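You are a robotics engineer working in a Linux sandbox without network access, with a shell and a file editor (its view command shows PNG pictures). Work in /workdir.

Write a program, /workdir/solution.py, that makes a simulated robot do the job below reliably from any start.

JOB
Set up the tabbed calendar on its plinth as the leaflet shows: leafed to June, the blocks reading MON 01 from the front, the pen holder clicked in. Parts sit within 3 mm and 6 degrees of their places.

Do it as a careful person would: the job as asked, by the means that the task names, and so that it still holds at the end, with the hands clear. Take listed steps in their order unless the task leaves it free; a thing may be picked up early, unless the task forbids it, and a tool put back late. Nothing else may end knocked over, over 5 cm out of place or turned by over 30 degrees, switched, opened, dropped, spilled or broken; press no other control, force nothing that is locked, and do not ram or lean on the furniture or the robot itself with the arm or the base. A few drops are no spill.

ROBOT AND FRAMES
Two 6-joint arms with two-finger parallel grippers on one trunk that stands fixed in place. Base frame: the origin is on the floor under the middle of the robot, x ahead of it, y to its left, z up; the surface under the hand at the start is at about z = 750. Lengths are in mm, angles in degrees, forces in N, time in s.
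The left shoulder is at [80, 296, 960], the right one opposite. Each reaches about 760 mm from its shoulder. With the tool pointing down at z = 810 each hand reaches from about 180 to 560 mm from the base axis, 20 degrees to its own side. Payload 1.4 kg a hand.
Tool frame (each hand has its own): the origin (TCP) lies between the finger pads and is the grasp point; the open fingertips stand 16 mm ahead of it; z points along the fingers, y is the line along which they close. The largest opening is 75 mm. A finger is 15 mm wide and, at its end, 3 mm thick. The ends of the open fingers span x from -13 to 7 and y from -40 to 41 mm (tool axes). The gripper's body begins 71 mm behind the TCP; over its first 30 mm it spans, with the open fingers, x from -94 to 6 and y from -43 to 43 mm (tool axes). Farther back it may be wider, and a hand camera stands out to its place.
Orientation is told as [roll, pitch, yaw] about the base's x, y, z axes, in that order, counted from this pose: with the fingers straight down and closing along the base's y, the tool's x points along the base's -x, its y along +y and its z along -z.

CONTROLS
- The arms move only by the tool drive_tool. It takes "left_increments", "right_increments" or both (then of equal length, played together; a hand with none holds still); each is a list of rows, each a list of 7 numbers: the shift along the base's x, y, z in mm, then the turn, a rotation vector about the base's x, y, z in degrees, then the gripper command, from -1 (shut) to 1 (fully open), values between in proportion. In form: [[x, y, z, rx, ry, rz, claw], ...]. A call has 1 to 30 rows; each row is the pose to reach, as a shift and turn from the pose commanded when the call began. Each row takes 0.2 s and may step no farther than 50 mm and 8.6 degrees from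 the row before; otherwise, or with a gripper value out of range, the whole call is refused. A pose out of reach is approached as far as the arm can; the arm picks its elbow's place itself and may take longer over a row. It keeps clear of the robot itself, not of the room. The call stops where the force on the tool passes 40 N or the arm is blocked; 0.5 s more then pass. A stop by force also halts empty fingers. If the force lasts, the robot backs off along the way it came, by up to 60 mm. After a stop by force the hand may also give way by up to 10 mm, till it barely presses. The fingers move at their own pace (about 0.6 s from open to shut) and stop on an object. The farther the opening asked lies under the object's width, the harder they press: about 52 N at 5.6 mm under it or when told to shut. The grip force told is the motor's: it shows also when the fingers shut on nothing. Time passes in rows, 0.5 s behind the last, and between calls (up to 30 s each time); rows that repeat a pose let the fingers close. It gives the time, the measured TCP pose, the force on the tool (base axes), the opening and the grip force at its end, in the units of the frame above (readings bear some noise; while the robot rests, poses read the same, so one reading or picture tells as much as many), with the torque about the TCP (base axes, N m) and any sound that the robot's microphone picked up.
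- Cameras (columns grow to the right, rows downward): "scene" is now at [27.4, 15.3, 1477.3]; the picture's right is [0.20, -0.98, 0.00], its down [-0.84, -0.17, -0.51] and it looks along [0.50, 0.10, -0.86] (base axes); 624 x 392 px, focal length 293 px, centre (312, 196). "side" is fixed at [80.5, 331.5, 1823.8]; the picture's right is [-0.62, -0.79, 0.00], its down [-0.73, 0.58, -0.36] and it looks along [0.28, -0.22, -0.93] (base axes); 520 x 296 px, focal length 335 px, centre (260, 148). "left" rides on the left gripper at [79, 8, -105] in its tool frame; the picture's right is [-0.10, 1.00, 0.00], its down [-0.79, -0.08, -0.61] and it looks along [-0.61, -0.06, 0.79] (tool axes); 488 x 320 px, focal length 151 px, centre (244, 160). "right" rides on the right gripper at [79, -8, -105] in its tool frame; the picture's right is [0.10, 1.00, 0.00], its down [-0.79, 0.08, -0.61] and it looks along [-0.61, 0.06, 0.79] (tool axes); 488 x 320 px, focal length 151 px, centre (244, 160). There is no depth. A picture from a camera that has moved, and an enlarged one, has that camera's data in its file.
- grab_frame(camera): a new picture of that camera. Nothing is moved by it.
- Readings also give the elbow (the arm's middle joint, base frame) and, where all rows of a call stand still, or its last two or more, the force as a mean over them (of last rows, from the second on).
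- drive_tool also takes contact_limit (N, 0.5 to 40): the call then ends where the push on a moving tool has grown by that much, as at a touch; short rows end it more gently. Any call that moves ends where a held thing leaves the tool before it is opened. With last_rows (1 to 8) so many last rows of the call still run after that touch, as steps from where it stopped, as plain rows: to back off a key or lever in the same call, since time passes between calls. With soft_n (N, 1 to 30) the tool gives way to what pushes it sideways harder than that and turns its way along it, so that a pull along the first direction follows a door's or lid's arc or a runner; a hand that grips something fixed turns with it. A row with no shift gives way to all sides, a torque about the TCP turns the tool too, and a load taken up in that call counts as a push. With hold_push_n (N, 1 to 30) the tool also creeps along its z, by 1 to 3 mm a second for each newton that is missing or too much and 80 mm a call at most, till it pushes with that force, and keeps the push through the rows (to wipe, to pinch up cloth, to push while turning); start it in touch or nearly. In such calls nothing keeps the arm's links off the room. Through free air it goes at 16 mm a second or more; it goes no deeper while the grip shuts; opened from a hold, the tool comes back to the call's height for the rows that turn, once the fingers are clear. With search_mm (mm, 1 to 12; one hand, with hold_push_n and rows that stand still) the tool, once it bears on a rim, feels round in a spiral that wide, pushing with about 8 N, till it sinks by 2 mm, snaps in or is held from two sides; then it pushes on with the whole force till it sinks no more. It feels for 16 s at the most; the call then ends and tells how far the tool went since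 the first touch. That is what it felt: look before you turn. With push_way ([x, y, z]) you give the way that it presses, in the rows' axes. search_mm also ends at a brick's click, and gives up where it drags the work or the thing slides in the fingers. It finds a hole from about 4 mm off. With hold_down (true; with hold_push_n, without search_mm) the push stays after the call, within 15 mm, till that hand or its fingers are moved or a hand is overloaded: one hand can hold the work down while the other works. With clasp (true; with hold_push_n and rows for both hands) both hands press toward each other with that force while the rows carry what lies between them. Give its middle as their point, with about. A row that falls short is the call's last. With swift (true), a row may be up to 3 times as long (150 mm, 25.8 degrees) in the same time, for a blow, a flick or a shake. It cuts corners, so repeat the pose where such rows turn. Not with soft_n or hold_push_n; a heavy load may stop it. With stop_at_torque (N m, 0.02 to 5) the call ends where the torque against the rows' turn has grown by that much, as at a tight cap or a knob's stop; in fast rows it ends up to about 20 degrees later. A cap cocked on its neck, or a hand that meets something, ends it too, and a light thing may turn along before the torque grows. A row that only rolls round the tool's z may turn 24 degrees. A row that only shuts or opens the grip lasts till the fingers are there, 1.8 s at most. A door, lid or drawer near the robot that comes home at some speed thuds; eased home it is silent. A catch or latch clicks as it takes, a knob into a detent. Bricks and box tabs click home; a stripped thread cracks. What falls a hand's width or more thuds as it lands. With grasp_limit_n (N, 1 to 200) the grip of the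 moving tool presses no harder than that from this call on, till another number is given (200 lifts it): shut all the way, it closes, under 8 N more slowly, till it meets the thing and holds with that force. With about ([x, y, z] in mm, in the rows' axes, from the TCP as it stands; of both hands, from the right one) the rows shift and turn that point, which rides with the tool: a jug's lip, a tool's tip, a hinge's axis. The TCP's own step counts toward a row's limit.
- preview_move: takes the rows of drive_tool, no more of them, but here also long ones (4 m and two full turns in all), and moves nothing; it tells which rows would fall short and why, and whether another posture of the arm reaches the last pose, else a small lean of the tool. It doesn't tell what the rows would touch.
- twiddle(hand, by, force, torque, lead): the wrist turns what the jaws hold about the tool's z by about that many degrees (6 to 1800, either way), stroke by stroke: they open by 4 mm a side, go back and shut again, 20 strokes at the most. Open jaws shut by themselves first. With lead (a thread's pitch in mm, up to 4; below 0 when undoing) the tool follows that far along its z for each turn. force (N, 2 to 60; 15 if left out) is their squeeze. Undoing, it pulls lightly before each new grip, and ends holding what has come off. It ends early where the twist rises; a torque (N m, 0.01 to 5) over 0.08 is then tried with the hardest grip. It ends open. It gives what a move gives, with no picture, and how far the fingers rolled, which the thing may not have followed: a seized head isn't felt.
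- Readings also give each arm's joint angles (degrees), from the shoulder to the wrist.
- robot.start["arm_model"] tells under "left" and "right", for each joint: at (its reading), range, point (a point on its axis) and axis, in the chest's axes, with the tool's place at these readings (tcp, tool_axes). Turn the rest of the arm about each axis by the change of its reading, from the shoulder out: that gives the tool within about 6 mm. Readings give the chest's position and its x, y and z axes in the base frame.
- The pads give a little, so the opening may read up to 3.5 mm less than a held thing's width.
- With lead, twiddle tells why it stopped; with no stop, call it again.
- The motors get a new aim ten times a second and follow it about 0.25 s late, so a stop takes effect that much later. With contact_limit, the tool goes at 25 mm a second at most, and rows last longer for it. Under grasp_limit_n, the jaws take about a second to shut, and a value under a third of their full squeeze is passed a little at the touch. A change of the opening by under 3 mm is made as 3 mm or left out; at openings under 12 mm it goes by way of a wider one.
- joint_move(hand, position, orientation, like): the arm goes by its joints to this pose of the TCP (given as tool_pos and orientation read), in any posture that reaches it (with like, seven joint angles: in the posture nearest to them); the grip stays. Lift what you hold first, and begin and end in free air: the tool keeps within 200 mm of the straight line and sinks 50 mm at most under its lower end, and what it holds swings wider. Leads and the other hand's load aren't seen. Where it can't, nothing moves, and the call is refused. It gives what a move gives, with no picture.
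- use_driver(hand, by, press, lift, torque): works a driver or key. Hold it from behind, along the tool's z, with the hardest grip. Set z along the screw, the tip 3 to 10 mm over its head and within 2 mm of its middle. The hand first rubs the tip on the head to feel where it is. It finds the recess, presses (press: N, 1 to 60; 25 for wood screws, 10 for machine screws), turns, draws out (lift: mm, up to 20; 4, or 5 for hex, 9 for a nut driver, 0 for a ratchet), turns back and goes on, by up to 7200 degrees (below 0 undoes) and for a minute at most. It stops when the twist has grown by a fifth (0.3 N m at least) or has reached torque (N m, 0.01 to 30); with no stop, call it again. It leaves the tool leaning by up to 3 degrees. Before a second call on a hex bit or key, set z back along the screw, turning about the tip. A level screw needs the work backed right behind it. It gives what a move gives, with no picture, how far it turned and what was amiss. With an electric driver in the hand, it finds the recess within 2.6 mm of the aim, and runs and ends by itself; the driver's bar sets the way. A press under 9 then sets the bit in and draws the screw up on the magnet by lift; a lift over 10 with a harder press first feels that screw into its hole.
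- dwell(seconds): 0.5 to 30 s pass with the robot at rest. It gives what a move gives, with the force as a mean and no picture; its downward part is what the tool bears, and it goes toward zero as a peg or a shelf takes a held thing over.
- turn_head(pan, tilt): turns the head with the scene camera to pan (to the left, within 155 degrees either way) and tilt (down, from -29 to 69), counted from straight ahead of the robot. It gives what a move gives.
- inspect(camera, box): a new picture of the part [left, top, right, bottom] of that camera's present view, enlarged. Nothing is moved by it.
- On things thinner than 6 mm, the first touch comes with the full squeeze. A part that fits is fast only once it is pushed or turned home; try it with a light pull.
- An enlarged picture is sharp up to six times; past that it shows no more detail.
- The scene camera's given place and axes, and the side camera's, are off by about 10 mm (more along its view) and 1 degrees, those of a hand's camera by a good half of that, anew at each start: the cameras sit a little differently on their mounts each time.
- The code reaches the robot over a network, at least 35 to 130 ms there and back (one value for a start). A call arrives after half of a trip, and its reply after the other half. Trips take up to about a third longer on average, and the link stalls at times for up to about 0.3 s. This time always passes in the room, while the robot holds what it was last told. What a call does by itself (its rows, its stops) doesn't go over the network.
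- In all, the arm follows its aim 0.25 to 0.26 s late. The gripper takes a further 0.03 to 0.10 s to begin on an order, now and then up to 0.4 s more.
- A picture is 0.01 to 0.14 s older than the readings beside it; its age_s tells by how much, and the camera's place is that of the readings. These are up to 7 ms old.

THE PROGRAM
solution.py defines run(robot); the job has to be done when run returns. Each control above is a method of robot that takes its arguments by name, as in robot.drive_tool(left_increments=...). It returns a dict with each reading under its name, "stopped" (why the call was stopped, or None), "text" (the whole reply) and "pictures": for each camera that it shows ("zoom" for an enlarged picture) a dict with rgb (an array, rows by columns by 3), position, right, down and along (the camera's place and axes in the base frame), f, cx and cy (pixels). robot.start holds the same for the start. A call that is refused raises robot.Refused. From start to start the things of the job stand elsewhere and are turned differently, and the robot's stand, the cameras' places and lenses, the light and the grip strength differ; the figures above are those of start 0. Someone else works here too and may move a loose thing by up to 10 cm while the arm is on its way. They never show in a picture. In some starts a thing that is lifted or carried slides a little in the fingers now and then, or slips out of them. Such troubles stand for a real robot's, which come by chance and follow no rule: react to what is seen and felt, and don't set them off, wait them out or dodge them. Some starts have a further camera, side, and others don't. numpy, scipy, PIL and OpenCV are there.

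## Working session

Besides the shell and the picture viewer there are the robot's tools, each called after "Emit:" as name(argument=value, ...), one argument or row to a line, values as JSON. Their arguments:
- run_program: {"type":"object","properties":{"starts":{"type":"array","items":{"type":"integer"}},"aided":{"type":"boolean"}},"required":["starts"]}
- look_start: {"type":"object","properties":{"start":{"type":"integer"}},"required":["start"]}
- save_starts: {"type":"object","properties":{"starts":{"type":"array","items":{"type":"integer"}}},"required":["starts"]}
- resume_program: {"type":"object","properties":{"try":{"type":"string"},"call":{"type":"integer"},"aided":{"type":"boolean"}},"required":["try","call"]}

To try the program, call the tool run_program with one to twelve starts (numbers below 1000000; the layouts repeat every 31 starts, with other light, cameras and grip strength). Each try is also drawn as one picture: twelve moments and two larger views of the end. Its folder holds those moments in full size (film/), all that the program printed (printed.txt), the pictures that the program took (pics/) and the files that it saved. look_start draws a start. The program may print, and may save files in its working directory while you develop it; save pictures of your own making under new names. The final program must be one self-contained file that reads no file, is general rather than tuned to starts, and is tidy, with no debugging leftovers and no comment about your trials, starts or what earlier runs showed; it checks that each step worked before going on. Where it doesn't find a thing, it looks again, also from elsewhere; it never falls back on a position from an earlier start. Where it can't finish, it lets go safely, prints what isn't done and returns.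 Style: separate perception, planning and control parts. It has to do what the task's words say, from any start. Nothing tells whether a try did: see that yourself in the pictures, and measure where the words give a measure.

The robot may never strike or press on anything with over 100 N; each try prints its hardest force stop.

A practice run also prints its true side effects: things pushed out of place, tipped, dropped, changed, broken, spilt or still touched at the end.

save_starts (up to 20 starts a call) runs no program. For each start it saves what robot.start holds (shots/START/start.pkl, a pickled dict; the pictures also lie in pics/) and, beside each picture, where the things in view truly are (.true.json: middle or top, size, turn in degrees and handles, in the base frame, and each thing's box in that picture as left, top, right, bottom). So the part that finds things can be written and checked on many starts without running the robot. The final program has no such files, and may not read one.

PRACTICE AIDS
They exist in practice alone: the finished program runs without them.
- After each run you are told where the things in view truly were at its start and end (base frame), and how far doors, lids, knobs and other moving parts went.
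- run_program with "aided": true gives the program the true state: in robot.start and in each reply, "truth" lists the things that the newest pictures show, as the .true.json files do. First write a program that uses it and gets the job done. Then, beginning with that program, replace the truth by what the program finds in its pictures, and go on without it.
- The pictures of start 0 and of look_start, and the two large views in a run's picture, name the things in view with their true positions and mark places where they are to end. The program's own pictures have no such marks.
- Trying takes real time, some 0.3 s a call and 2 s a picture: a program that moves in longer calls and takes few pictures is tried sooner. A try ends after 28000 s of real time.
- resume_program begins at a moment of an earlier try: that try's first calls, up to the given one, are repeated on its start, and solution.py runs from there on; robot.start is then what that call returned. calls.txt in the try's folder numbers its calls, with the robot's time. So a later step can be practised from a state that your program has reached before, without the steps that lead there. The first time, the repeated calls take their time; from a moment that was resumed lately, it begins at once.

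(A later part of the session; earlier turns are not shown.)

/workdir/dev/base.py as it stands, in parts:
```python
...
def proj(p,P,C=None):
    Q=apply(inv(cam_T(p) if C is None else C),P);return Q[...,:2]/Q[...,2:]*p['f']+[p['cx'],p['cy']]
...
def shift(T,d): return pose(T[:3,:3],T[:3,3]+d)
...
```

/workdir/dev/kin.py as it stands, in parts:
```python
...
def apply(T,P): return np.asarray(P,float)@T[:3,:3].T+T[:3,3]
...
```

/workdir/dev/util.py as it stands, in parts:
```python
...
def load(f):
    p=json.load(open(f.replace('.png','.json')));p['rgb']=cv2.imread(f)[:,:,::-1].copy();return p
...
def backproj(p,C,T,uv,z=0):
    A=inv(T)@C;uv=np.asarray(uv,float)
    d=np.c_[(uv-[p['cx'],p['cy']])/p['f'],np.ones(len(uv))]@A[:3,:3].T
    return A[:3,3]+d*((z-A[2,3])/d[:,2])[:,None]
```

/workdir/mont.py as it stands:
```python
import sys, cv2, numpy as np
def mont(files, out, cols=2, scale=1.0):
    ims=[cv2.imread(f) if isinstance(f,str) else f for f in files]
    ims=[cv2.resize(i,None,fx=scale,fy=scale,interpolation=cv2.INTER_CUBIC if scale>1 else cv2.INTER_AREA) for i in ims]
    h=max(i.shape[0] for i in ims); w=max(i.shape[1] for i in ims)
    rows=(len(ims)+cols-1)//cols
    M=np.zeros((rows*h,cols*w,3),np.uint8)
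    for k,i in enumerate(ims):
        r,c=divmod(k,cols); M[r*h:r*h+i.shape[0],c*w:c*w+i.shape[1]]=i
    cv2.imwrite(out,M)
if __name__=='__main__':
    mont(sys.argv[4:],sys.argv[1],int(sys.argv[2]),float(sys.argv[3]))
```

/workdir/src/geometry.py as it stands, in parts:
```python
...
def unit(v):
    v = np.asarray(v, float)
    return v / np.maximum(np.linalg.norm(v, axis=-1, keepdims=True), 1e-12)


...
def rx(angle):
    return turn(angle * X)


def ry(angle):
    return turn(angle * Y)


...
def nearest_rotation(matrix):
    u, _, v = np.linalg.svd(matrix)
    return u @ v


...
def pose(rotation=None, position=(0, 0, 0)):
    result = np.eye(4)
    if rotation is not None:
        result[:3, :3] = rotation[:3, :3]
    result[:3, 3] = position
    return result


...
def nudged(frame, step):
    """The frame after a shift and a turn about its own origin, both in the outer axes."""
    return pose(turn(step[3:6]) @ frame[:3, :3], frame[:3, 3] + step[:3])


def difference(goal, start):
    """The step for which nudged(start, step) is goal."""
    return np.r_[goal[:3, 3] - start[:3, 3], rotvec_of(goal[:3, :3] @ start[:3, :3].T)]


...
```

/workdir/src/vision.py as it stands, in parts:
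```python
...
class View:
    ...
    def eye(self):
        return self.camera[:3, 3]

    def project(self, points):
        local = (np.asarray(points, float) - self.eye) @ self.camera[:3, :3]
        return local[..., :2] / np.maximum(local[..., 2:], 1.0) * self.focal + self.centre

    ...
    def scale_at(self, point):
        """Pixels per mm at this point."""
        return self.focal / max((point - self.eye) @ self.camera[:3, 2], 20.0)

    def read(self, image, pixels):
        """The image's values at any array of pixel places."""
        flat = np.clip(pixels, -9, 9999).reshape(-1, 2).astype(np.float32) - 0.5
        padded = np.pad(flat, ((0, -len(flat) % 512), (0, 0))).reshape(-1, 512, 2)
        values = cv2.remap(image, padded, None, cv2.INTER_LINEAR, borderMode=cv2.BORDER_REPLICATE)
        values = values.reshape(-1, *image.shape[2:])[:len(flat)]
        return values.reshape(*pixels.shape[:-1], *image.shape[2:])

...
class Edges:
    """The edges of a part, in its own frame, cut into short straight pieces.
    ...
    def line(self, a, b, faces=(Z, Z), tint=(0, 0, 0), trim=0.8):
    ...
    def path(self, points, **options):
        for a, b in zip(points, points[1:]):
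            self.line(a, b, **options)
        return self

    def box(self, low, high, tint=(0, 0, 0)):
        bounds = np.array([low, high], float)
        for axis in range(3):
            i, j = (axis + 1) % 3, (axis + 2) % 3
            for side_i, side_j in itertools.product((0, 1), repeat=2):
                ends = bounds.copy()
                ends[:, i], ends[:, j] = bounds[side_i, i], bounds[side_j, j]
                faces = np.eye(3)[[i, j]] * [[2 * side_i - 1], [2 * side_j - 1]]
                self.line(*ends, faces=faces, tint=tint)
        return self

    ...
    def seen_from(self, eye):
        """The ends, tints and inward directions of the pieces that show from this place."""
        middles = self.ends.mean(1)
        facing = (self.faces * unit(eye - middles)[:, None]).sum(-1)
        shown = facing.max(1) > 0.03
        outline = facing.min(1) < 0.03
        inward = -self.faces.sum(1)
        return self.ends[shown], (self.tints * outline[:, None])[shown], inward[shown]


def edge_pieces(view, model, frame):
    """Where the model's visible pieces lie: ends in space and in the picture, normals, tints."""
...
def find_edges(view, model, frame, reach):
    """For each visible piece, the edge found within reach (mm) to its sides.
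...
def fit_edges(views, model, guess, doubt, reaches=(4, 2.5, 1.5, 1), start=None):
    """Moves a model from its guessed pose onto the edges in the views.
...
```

Emit:
run_program(
  starts=[0,4,15],
  aided=true,
)

```text
start 0: the program ran to its end; ended at 92 s after 79 calls; force stops 0; side effects: none; picture: runs/009_start0/film.png
truly, at the start (base frame, mm): calendar plinth middle [469.0, 116.0, 764.0], turned -90.0 degrees; date cube middle [420.0, -233.0, 770.0], turned 65.0 degrees; tabbed calendar middle [438.0, 453.0, 794.0], turned -90.0 degrees; weekday block middle [387.0, -141.0, 770.0], turned -3.0 degrees; date cube middle [323.0, -6.0, 770.0], turned -24.0 degrees; desk pen middle [540.0, -177.0, 827.0], turned -90.0 degrees; pen holder middle [541.0, -119.0, 807.0], turned -90.0 degrees; pen middle [440.0, -510.0, 755.0], turned -10.0 degrees; pen middle [400.0, -555.0, 755.0], turned 5.0 degrees; desk pad middle [441.0, 153.0, 752.0], turned -90.0 degrees; back board middle [426.0, 453.0, 792.0], turned to -0.0 degrees (shut 0.0, open 28.0); highlighter middle [420.0, -605.0, 759.0], turned -4.0 degrees; tabbed january leaf middle [447.0, 451.0, 798.0], turned to -0.0 degrees (shut 0.0, open 329.0); tabbed march leaf middle [447.0, 451.0, 798.0], turned to -0.0 degrees (shut 0.0, open 329.0); tabbed may leaf middle [447.0, 451.0, 797.0], turned to -0.0 degrees (shut 0.0, open 329.0); tabbed july leaf middle [448.0, 451.0, 797.0], turned to -0.0 degrees (shut 0.0, open 329.0)
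truly, at the end (base frame, mm): calendar plinth middle [469.0, 116.0, 764.0], turned -90.0 degrees; date cube middle [420.0, -233.0, 770.0], turned 65.0 degrees; tabbed calendar middle [438.0, 453.0, 794.0], turned -90.0 degrees; weekday block middle [387.0, -141.0, 770.0], turned -3.0 degrees; date cube middle [323.0, -6.0, 770.0], turned -24.0 degrees; desk pen middle [540.0, -177.0, 827.0], turned -90.0 degrees; pen holder middle [541.0, -119.0, 807.0], turned -90.0 degrees; pen middle [400.0, -555.0, 755.0], turned 5.0 degrees; highlighter middle [420.0, -605.0, 759.0], turned -4.0 degrees; pad of post slips middle [370.0, -750.0, 754.0], turned -86.0 degrees; back board middle [426.0, 453.0, 792.0], turned to -0.0 degrees (shut 0.0, open 28.0); pen middle [440.0, -510.0, 755.0], turned -10.0 degrees; tabbed february leaf middle [447.0, 455.0, 798.0], turned to -0.0 degrees (shut 0.0, open 329.0); tabbed april leaf middle [447.0, 455.0, 798.0], turned to -0.0 degrees (shut 0.0, open 329.0); tabbed june leaf middle [447.0, 455.0, 797.0], turned to -0.0 degrees (shut 0.0, open 329.0); tabbed august leaf middle [448.0, 455.0, 797.0], turned to -0.0 degrees (shut 0.0, open 329.0)
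truly, parts that move: back board turns from 0 (shut) to 28 (open) degrees: -0 at the start, -0 to -0 on the way, -0 at the end; tabbed january leaf turns from 0 (shut) to 329 (open) degrees: -0 at the start, -0 to -0 on the way, -0 at the end; tabbed march leaf turns from 0 (shut) to 329 (open) degrees: -0 at the start, -0 to -0 on the way, -0 at the end; tabbed may leaf turns from 0 (shut) to 329 (open) degrees: -0 at the start, -0 to -0 on the way, -0 at the end; tabbed july leaf turns from 0 (shut) to 329 (open) degrees: -0 at the start, -0 to -0 on the way, -0 at the end; tabbed february leaf turns from 0 (shut) to 329 (open) degrees: -0 at the start, -0 to -0 on the way, -0 at the end; tabbed april leaf turns from 0 (shut) to 329 (open) degrees: -0 at the start, -0 to -0 on the way, -0 at the end; tabbed june leaf turns from 0 (shut) to 329 (open) degrees: -0 at the start, -0 to -0 on the way, -0 at the end
76.9262547492981

start 4: the program ran to its end; ended at 77 s after 77 calls; force stops 12, the hardest at 66 N; side effects: none; picture: runs/009_start4/film.png
truly, at the start (base frame, mm): calendar plinth middle [464.0, -58.0, 764.0], turned -89.0 degrees; date cube middle [351.0, -436.0, 770.0], turned -138.0 degrees; tabbed calendar middle [427.0, 279.0, 794.0], turned -89.0 degrees; weekday block middle [403.0, -339.0, 770.0], turned -92.0 degrees; date cube middle [293.0, -216.0, 770.0], turned -32.0 degrees; desk pen middle [539.0, -350.0, 827.0], turned -89.0 degrees; pen holder middle [539.0, -292.0, 807.0], turned -89.0 degrees; back board middle [415.0, 279.0, 792.0], turned to -0.0 degrees (shut 0.0, open 28.0); tabbed january leaf middle [436.0, 277.0, 798.0], turned to -0.0 degrees (shut 0.0, open 329.0); tabbed march leaf middle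 [436.0, 277.0, 798.0], turned to -0.0 degrees (shut 0.0, open 329.0); tabbed may leaf middle [436.0, 277.0, 797.0], turned to -0.0 degrees (shut 0.0, open 329.0); tabbed july leaf middle [437.0, 277.0, 797.0], turned to -0.0 degrees (shut 0.0, open 329.0); tabbed september leaf middle [437.0, 277.0, 796.0], turned to -0.0 degrees (shut 0.0, open 329.0); tabbed november leaf middle [437.0, 277.0, 796.0], turned to -0.0 degrees (shut 0.0, open 329.0); tabbed february leaf middle [435.0, 281.0, 798.0], turned to -0.0 degrees (shut 0.0, open 329.0); tabbed april leaf middle [436.0, 281.0, 798.0], turned to -0.0 degrees (shut 0.0, open 329.0)
truly, at the end (base frame, mm): calendar plinth middle [464.0, -58.0, 764.0], turned -89.0 degrees; date cube middle [351.0, -436.0, 770.0], turned -138.0 degrees; tabbed calendar middle [427.0, 279.0, 794.0], turned -89.0 degrees; weekday block middle [403.0, -339.0, 770.0], turned -92.0 degrees; date cube middle [293.0, -216.0, 770.0], turned -32.0 degrees; desk pen middle [539.0, -350.0, 827.0], turned -89.0 degrees; pen holder middle [539.0, -292.0, 807.0], turned -89.0 degrees; pen middle [400.0, -705.0, 755.0], turned 5.0 degrees; pen middle [440.0, -660.0, 755.0], turned -10.0 degrees; highlighter middle [420.0, -755.0, 759.0], turned -4.0 degrees; pad of post slips middle [370.0, -900.0, 754.0], turned -86.0 degrees; back board middle [415.0, 279.0, 792.0], turned to -0.0 degrees (shut 0.0, open 28.0); tabbed february leaf middle [435.0, 281.0, 798.0], turned to -0.0 degrees (shut 0.0, open 329.0); tabbed april leaf middle [436.0, 281.0, 798.0], turned to -0.0 degrees (shut 0.0, open 329.0); tabbed june leaf middle [436.0, 281.0, 797.0], turned to -0.0 degrees (shut 0.0, open 329.0); tabbed august leaf middle [436.0, 281.0,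 797.0], turned to -0.0 degrees (shut 0.0, open 329.0)
truly, parts that move: back board turns from 0 (shut) to 28 (open) degrees: -0 at the start, -0 to -0 on the way, -0 at the end; tabbed january leaf turns from 0 (shut) to 329 (open) degrees: -0 at the start, -0 to -0 on the way, -0 at the end; tabbed march leaf turns from 0 (shut) to 329 (open) degrees: -0 at the start, -0 to -0 on the way, -0 at the end; tabbed may leaf turns from 0 (shut) to 329 (open) degrees: -0 at the start, -0 to -0 on the way, -0 at the end; tabbed july leaf turns from 0 (shut) to 329 (open) degrees: -0 at the start, -0 to -0 on the way, -0 at the end; tabbed september leaf turns from 0 (shut) to 329 (open) degrees: -0 at the start, -0 to -0 on the way, -0 at the end; tabbed november leaf turns from 0 (shut) to 329 (open) degrees: -0 at the start, -0 to -0 on the way, -0 at the end; tabbed february leaf turns from 0 (shut) to 329 (open) degrees: -0 at the start, -0 to -0 on the way, -0 at the end
STOP left stopped in row 4 (left hand): the held thing left the tool; the commanded pose is now the measured one
STOP left stopped in row 7 (left hand): the force on the tool passed its limit at 44 N (the readings are from after the stop); the commanded pose is now the measured one
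STOP left stopped in row 5 (left hand): the force on the tool passed its limit at 66 N (the readings are from after the stop); the commanded pose is now the measured one
STOP left stopped in row 5 (left hand): the force on the tool passed its limit at 50 N (the readings are from after the stop); the commanded pose is now the measured one
STOP left stopped in row 6 (left hand): the force on the tool passed its limit at 48 N (the readings are from after the stop); the commanded pose is now the measured one
STOP left stopped in row 5 (left hand): the force on the tool passed its limit at 52 N (the readings are from after the stop); the commanded pose is now the measured one
STOP left stopped in row 5 (left hand): the force on the tool passed its limit at 48 N (the readings are from after the stop); the commanded pose is now the measured one
STOP left stopped in row 6 (left hand): the force on the tool passed its limit at 49 N (the readings are from after the stop); the commanded pose is now the measured one
STOP left stopped in row 5 (left hand): the force on the tool passed its limit at 50 N (the readings are from after the stop); the commanded pose is now the measured one
STOP left stopped in row 5 (left hand): the force on the tool passed its limit at 49 N (the readings are from after the stop); the commanded pose is now the measured one
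STOP left stopped in row 5 (left hand): the force on the tool passed its limit at 46 N (the readings are from after the stop); the commanded pose is now the measured one
STOP left stopped in row 6 (left hand): the force on the tool passed its limit at 47 N (the readings are from after the stop); the commanded pose is now the measured one
STOP left stopped in row 6 (left hand): the force on the tool passed its limit at 50 N (the readings are from after the stop); the commanded pose is now the measured one
69.46107864379883

start 15: the program ran to its end; ended at 79 s after 77 calls; force stops 0; side effects: none; picture: runs/009_start15/film.png
truly, at the start (base frame, mm): calendar plinth middle [443.0, -32.0, 764.0], turned -108.0 degrees; date cube middle [348.0, -393.0, 770.0], turned 172.0 degrees; tabbed calendar middle [426.0, 301.0, 794.0], turned -90.0 degrees; weekday block middle [363.0, -309.0, 770.0], turned -82.0 degrees; date cube middle [447.0, -275.0, 770.0], turned 163.0 degrees; desk pen middle [532.0, -328.0, 827.0], turned -90.0 degrees; pen holder middle [533.0, -270.0, 807.0], turned -90.0 degrees; desk pad middle [432.0, 2.0, 752.0], turned -90.0 degrees; back board middle [415.0, 301.0, 792.0], turned to -0.0 degrees (shut 0.0, open 28.0); tabbed january leaf middle [435.0, 300.0, 798.0], turned to -0.0 degrees (shut 0.0, open 329.0); tabbed march leaf middle [435.0, 300.0, 798.0], turned to -0.0 degrees (shut 0.0, open 329.0); tabbed may leaf middle [436.0, 300.0, 797.0], turned to -0.0 degrees (shut 0.0, open 329.0); tabbed july leaf middle [436.0, 300.0, 797.0], turned to -0.0 degrees (shut 0.0, open 329.0); tabbed september leaf middle [436.0, 300.0, 796.0], turned to -0.0 degrees (shut 0.0, open 329.0); tabbed november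 leaf middle [437.0, 300.0, 796.0], turned to -0.0 degrees (shut 0.0, open 329.0); tabbed february leaf middle [435.0, 303.0, 798.0], turned to -0.0 degrees (shut 0.0, open 329.0)
truly, at the end (base frame, mm): calendar plinth middle [443.0, -32.0, 764.0], turned -108.0 degrees; date cube middle [348.0, -393.0, 770.0], turned 172.0 degrees; tabbed calendar middle [426.0, 301.0, 794.0], turned -90.0 degrees; weekday block middle [363.0, -309.0, 770.0], turned -82.0 degrees; date cube middle [447.0, -275.0, 770.0], turned 163.0 degrees; desk pen middle [532.0, -328.0, 827.0], turned -90.0 degrees; pen holder middle [533.0, -270.0, 807.0], turned -90.0 degrees; pen middle [400.0, -705.0, 755.0], turned 5.0 degrees; pen middle [440.0, -660.0, 755.0], turned -10.0 degrees; highlighter middle [420.0, -755.0, 759.0], turned -4.0 degrees; back board middle [415.0, 301.0, 792.0], turned to -0.0 degrees (shut 0.0, open 28.0); pad of post slips middle [370.0, -900.0, 754.0], turned -86.0 degrees; tabbed february leaf middle [435.0, 303.0, 798.0], turned to -0.0 degrees (shut 0.0, open 329.0); tabbed april leaf middle [435.0, 303.0, 798.0], turned to -0.0 degrees (shut 0.0, open 329.0); tabbed june leaf middle [436.0, 303.0, 797.0], turned to -0.0 degrees (shut 0.0, open 329.0); tabbed august leaf middle [436.0, 303.0, 797.0], turned to -0.0 degrees (shut 0.0, open 329.0)
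truly, parts that move: back board turns from 0 (shut) to 28 (open) degrees: -0 at the start, -0 to -0 on the way, -0 at the end; tabbed january leaf turns from 0 (shut) to 329 (open) degrees: -0 at the start, -0 to -0 on the way, -0 at the end; tabbed march leaf turns from 0 (shut) to 329 (open) degrees: -0 at the start, -0 to -0 on the way, -0 at the end; tabbed may leaf turns from 0 (shut) to 329 (open) degrees: -0 at the start, -0 to -0 on the way, -0 at the end; tabbed july leaf turns from 0 (shut) to 329 (open) degrees: -0 at the start, -0 to -0 on the way, -0 at the end; tabbed september leaf turns from 0 (shut) to 329 (open) degrees: -0 at the start, -0 to -0 on the way, -0 at the end; tabbed november leaf turns from 0 (shut) to 329 (open) degrees: -0 at the start, -0 to -0 on the way, -0 at the end; tabbed february leaf turns from 0 (shut) to 329 (open) degrees: -0 at the start, -0 to -0 on the way, -0 at the end
67.42751502990723
```

```bash
ls -la --time-style=full-iso /workdir/runs/*/log.pkl /workdir/runs/0{09,10,11}*/solution.py
```

```text
-rw-r--r-- 1 agent agent 17330056 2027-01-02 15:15:01.080020863 +0000 /workdir/runs/009_start0/log.pkl
-rw-r--r-- 1 agent agent     1655 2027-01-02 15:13:43.547715108 +0000 /workdir/runs/009_start0/solution.py
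-rw-r--r-- 1 agent agent 17330590 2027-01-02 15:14:51.536020406 +0000 /workdir/runs/009_start15/log.pkl
-rw-r--r-- 1 agent agent     1655 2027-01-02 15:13:43.511874005 +0000 /workdir/runs/009_start15/solution.py
-rw-r--r-- 1 agent agent 17332340 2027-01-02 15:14:53.892020519 +0000 /workdir/runs/009_start4/log.pkl
-rw-r--r-- 1 agent agent     1655 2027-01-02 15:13:43.830173459 +0000 /workdir/runs/009_start4/solution.pyls: cannot access '/workdir/runs/010*/solution.py': No such file or directory
ls: cannot access '/workdir/runs/011*/solution.py': No such file or directory
```

```bash
cd /workdir; cat > /tmp/t.py <<'E'
from util import *
log=pickle.load(open('/workdir/runs/009_start0/log.pkl','rb'))
f=[l['pic']['rgb'][:,:,::-1] for l in log if l['tag']=='finger']
fl=sorted(glob.glob('/workdir/runs/009_start4/film/*'))
mont([f[0],f[3],f[4],f[7],cv2.resize(cv2.imread(fl[1]),(488,320)),cv2.resize(cv2.imread(fl[4]),(488,320))],'/tmp/a.png',3,1)
E
./py /tmp/t.py
```

```text
(no output)
```

View /tmp/a.png

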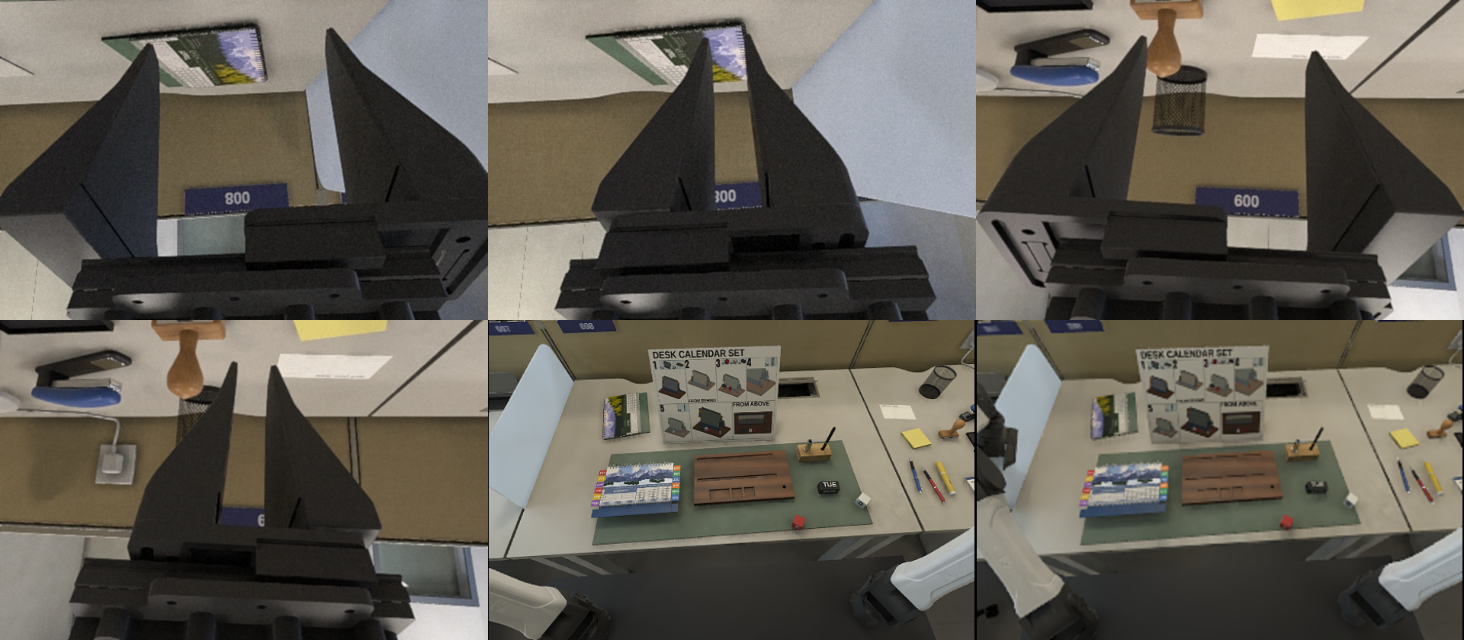

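```bash
cd /workdir; python3 - <<'E'
s=open('src/vision.py').read()
s=s.replace('''    def box(self, low, high''','''    def rim(self, points, normal, outward, tint=(0, 0, 0)):
        """The border of a thin plate with this normal, which shows from both of its sides."""
        faces = unit(np.array([normal, np.negative(normal)]) + 0.02 * np.asarray(outward))
        return self.path(points, faces=faces, tint=tint)

    def box(self, low, high''').replace("inward = -self.faces.sum(1)","inward = -unit(self.faces.sum(1))")
open('src/vision.py','w').write(s)
E
cat >> dev/util.py <<'E'
import vision as V, geometry as G
def MOUNT(name):
    sg=1 if name=='left' else -1
    R=np.array([[-0.0970*sg,0.9953,0],[-0.7871,-0.0767*sg,-0.6120],[-0.6091,-0.0594*sg,0.7909]]).T
    return pose(G.nearest_rotation(R),[78.7,8.0*sg,-105])
def draw(view,model,T,scale=2,reach=None):
    im=cv2.resize(view.rgb.astype(np.uint8)[:,:,::-1],None,fx=scale,fy=scale,interpolation=cv2.INTER_CUBIC)
    _,px,_,_=V.edge_pieces(view,model,T)
    for a,b in px: cv2.line(im,tuple(((a*scale-.5)*16).astype(int)),tuple(((b*scale-.5)*16).astype(int)),(0,255,0),1,cv2.LINE_AA,4)
    return im
def bundle(items,build,p0,psig,reaches,doubt):
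    """items: [view,T,guess,extra]; build(p,extra)->Edges with fixed piece count"""
    p=np.array(p0,float)
    for reach in reaches:
        obs=[]
        for it in items:
            v,T,g,e=it;m=build(p,e)
            it[1]=T=V.fit_edges([v],m,g,doubt,(reach,),start=T).frame
            mid,px,nr,cl=V.find_edges(v,m,T,reach)
            allm=apply(T,m.ends.mean(1));idx=np.array([np.argmin(np.linalg.norm(allm-q,axis=1)) for q in mid],int)
            obs.append((idx,px,nr,cl))
        n=len(p);N=n+6*len(items);H=np.zeros((N,N));g_=np.zeros(N)
        H[:n,:n]=np.diag(1/np.square(psig));g_[:n]=(np.array(p0)-p)/np.square(psig);rs=[]
        cache={}
        for k,((v,T,g,e),(idx,px,nr,cl)) in enumerate(zip(items,obs)):
            if e not in cache:
                m0=build(p,e).ends.mean(1);cache[e]=(m0,[build(p+0.01*np.eye(n)[j],e).ends.mean(1) for j in range(n)])
            m0,ms=cache[e]
            f=lambda P,T:((v.project(apply(T,P[idx]))-px)*nr).sum(1)
            r=f(m0,T);J=[(f(mj,T)-r)/0.01 if len(mj)==len(m0) else 0*r for mj in ms]+[(f(m0,G.nudged(T,0.01*np.eye(6)[j]))-r)/0.01 for j in range(6)]
            J=np.array(J).T;w=cl/(1+(r/max(0.7,0.3*reach*v.scale_at(T[:3,3])))**2)**2/0.25
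            ii=np.r_[:n,n+6*k:n+6*k+6];H[np.ix_(ii,ii)]+=J.T@(J*w[:,None]);g_[ii]-=J.T@(r*w)
            jj=ii[n:];H[jj,jj]+=1/np.square(doubt);g_[jj]+=G.difference(g,T)/np.square(doubt);rs.append(r[cl>.5])
        d=np.linalg.solve(H,g_);p+=d[:n]
        for k,it in enumerate(items): it[1]=G.nudged(it[1],d[n+6*k:n+6*k+6])
    print('median resid',np.median(abs(np.concatenate(rs))).round(3))
    return p,np.sqrt(np.diag(np.linalg.inv(H)))[:n]
E
cat > /tmp/f.py <<'E'
from util import *
np.set_printoptions(precision=2)
DARK=-np.ones(3)/3**.5
ZS=np.array([15,8,0,-10,-22,-36.]);ZO=np.array([15,8,0,-10,-22,-36.])
def build(p,w):
    m=V.Edges(100)
    for s in (1,-1):
        inner=np.c_[p[:6],s*(w/2+p[18])+0*ZS,ZS];outer=np.c_[p[6:12],s*(w/2+p[12:18]),ZO]
        for pts,out in((inner,-s*G.Y),(outer,s*G.Y)):
            for a,b in zip(pts,pts[1:]):
                m.rim([a,(a+b)/2,b],unit([0.6,0,-0.8]),out,DARK)
        m.rim([[p[19],s*(w/2-0.2),16],[p[19],s*(w/2+3.2),16]],unit([0.6,0,-0.8]),unit([0.8,0,0.6]),DARK)
    return m
log=pickle.load(open('/workdir/runs/009_start0/log.pkl','rb'))
f=[l for l in log if l['tag']=='finger'];p=f[4]['pic'];C=MOUNT('right')
tips=np.array([[3,-39,16],[3,39,16]])
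r=least_squares(lambda x:np.r_[(proj(p,tips,shift(C,x))-[[169,37],[337,52]]).ravel(),x/10],np.zeros(3));print(r.x,r.fun);C=shift(C,r.x)
Tp=pose(rx(90),[0,-37.5,0]);print(apply(Tp,backproj(p,C,Tp,[[171,50],[168,80],[162,120],[153,200]])))
Tp=pose(rx(90),[0,37.5,0]);print(apply(Tp,backproj(p,C,Tp,[[333,60],[330,100],[330,150],[331,250]])))
Tp=pose(ry(90),[0,0,0]);print(apply(Tp,backproj(p,C,Tp,[[150,57],[124,88],[90,112],[54,140],[9,208],[384,115],[444,160],[486,210]])))
E
./py /tmp/f.py
```

```text
[ 2.36 -5.36 -4.03] [-0.1   0.52  0.08 -0.53  0.24 -0.54 -0.4 ]
[[ -0.96 -37.5   11.94]
 [-10.57 -37.5    2.23]
 [-19.47 -37.5  -13.77]
 [-40.46 -37.5  -37.99]]
[[ -0.48  37.5   13.78]
 [-15.3   37.5    2.22]
 [-29.82  37.5  -15.42]
 [-54.9   37.5  -47.82]]
[[ -0.   -44.98   3.93]
 [  0.   -49.86 -17.25]
 [  0.   -57.34 -30.78]
 [  0.   -63.43 -43.61]
 [  0.   -64.39 -65.86]
 [  0.    49.06 -21.84]
 [  0.    62.59 -41.74]
 [  0.    66.27 -59.26]]
```

```bash
cd /workdir; ls -la . dev src runs shots/0 shots/0/pics; cat py show mont.py; nproc; free -g
```

```text
.:
total 52
drwxr-xr-x  8 agent agent 4096 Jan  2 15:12 .
drwxr-xr-x 22 root  root  4096 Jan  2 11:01 ..
drwxr-xr-x  3 agent agent 4096 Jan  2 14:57 dev
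-rw-r--r--  1 agent agent  622 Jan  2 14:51 mont.py
drwxr-xr-x  2 agent agent 4096 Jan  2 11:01 pics
-rwxr-xr-x  1 agent agent   96 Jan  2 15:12 py
drwxr-xr-x 12 agent agent 4096 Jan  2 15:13 runs
drwxr-xr-x 22 agent agent 4096 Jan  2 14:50 shots
-rwxr-xr-x  1 agent agent  356 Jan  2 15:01 show
-rw-r--r--  1 agent agent 1655 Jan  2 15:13 solution.py
drwxr-xr-x  2 agent agent 4096 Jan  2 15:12 src
drwxr-xr-x  3 agent agent 4096 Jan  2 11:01 start0

dev:
total 28
drwxr-xr-x 3 agent agent 4096 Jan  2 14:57 .
drwxr-xr-x 8 agent agent 4096 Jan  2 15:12 ..
drwxr-xr-x 2 agent agent 4096 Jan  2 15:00 __pycache__
-rw-r--r-- 1 agent agent 4111 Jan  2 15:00 base.py
-rw-r--r-- 1 agent agent 2519 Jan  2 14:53 kin.py
-rw-r--r-- 1 agent agent 3599 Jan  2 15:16 util.py

runs:
total 48
drwxr-xr-x 12 agent agent 4096 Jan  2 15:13 .
drwxr-xr-x  8 agent agent 4096 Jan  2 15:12 ..
drwxr-xr-x  4 agent agent 4096 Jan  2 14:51 002_start0
drwxr-xr-x  4 agent agent 4096 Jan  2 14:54 003_start0
drwxr-xr-x  4 agent agent 4096 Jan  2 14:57 004_start0
drwxr-xr-x  4 agent agent 4096 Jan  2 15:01 005_start0
drwxr-xr-x  4 agent agent 4096 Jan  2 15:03 006_start0
drwxr-xr-x  4 agent agent 4096 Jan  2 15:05 007_start0
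drwxr-xr-x  4 agent agent 4096 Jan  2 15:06 008_start0
drwxr-xr-x  4 agent agent 4096 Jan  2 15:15 009_start0
drwxr-xr-x  4 agent agent 4096 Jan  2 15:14 009_start15
drwxr-xr-x  4 agent agent 4096 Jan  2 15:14 009_start4

shots/0:
total 2100
drwxr-xr-x  3 agent agent    4096 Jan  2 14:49 .
drwxr-xr-x 22 agent agent    4096 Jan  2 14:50 ..
drwxr-xr-x  2 agent agent    4096 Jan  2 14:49 pics
-rw-r--r--  1 agent agent 2137620 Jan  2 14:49 start.pkl

shots/0/pics:
total 1112
drwxr-xr-x 2 agent agent   4096 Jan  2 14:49 .
drwxr-xr-x 3 agent agent   4096 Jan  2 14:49 ..
-rw-r--r-- 1 agent agent    196 Jan  1  1970 000_left.json
-rw-r--r-- 1 agent agent 258739 Jan  1  1970 000_left.png
-rw-r--r-- 1 agent agent   2875 Jan  1  1970 000_left.true.json
-rw-r--r-- 1 agent agent    198 Jan  1  1970 000_right.json
-rw-r--r-- 1 agent agent 222408 Jan  1  1970 000_right.png
-rw-r--r-- 1 agent agent   2718 Jan  1  1970 000_right.true.json
-rw-r--r-- 1 agent agent    192 Jan  1  1970 000_scene.json
-rw-r--r-- 1 agent agent 365445 Jan  1  1970 000_scene.png
-rw-r--r-- 1 agent agent   2922 Jan  1  1970 000_scene.true.json
-rw-r--r-- 1 agent agent    196 Jan  1  1970 000_side.json
-rw-r--r-- 1 agent agent 239209 Jan  1  1970 000_side.png
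-rw-r--r-- 1 agent agent   2882 Jan  1  1970 000_side.true.json

src:
total 24
drwxr-xr-x 2 agent agent  4096 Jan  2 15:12 .
drwxr-xr-x 8 agent agent  4096 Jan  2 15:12 ..
-rw-r--r-- 1 agent agent  2654 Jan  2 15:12 geometry.py
-rw-r--r-- 1 agent agent 11659 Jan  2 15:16 vision.py
#!/bin/bash
rm -f /tmp/a.png
PYTHONPATH=$PYTHONPATH:/workdir/dev:/workdir/src exec python3 "$@"
#!/bin/bash
# show RUN cols scale [pic numbers...]
r=$(ls -d /workdir/runs/$(printf %03d $1)_*); c=$2; s=$3; shift 3; rm -f /tmp/a.png
if [ $# -eq 0 ]; then f=$(ls $r/pics/*.png | grep -v /000_); else f=""; for n in "$@"; do f="$f $(ls $r/pics/$(printf %03d $n)_*.png)"; done; fi
echo $f | sed "s#$r/pics/##g"; python3 /workdir/mont.py /tmp/a.png $c $s $f
import sys, cv2, numpy as np
def mont(files, out, cols=2, scale=1.0):
    ims=[cv2.imread(f) if isinstance(f,str) else f for f in files]
    ims=[cv2.resize(i,None,fx=scale,fy=scale,interpolation=cv2.INTER_CUBIC if scale>1 else cv2.INTER_AREA) for i in ims]
    h=max(i.shape[0] for i in ims); w=max(i.shape[1] for i in ims)
    rows=(len(ims)+cols-1)//cols
    M=np.zeros((rows*h,cols*w,3),np.uint8)
    for k,i in enumerate(ims):
        r,c=divmod(k,cols); M[r*h:r*h+i.shape[0],c*w:c*w+i.shape[1]]=i
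    cv2.imwrite(out,M)
if __name__=='__main__':
    mont(sys.argv[4:],sys.argv[1],int(sys.argv[2]),float(sys.argv[3]))
2
               total        used        free      shared  buff/cache   available
Mem:               3           0           3           0           0           3
Swap:              0           0           0
```

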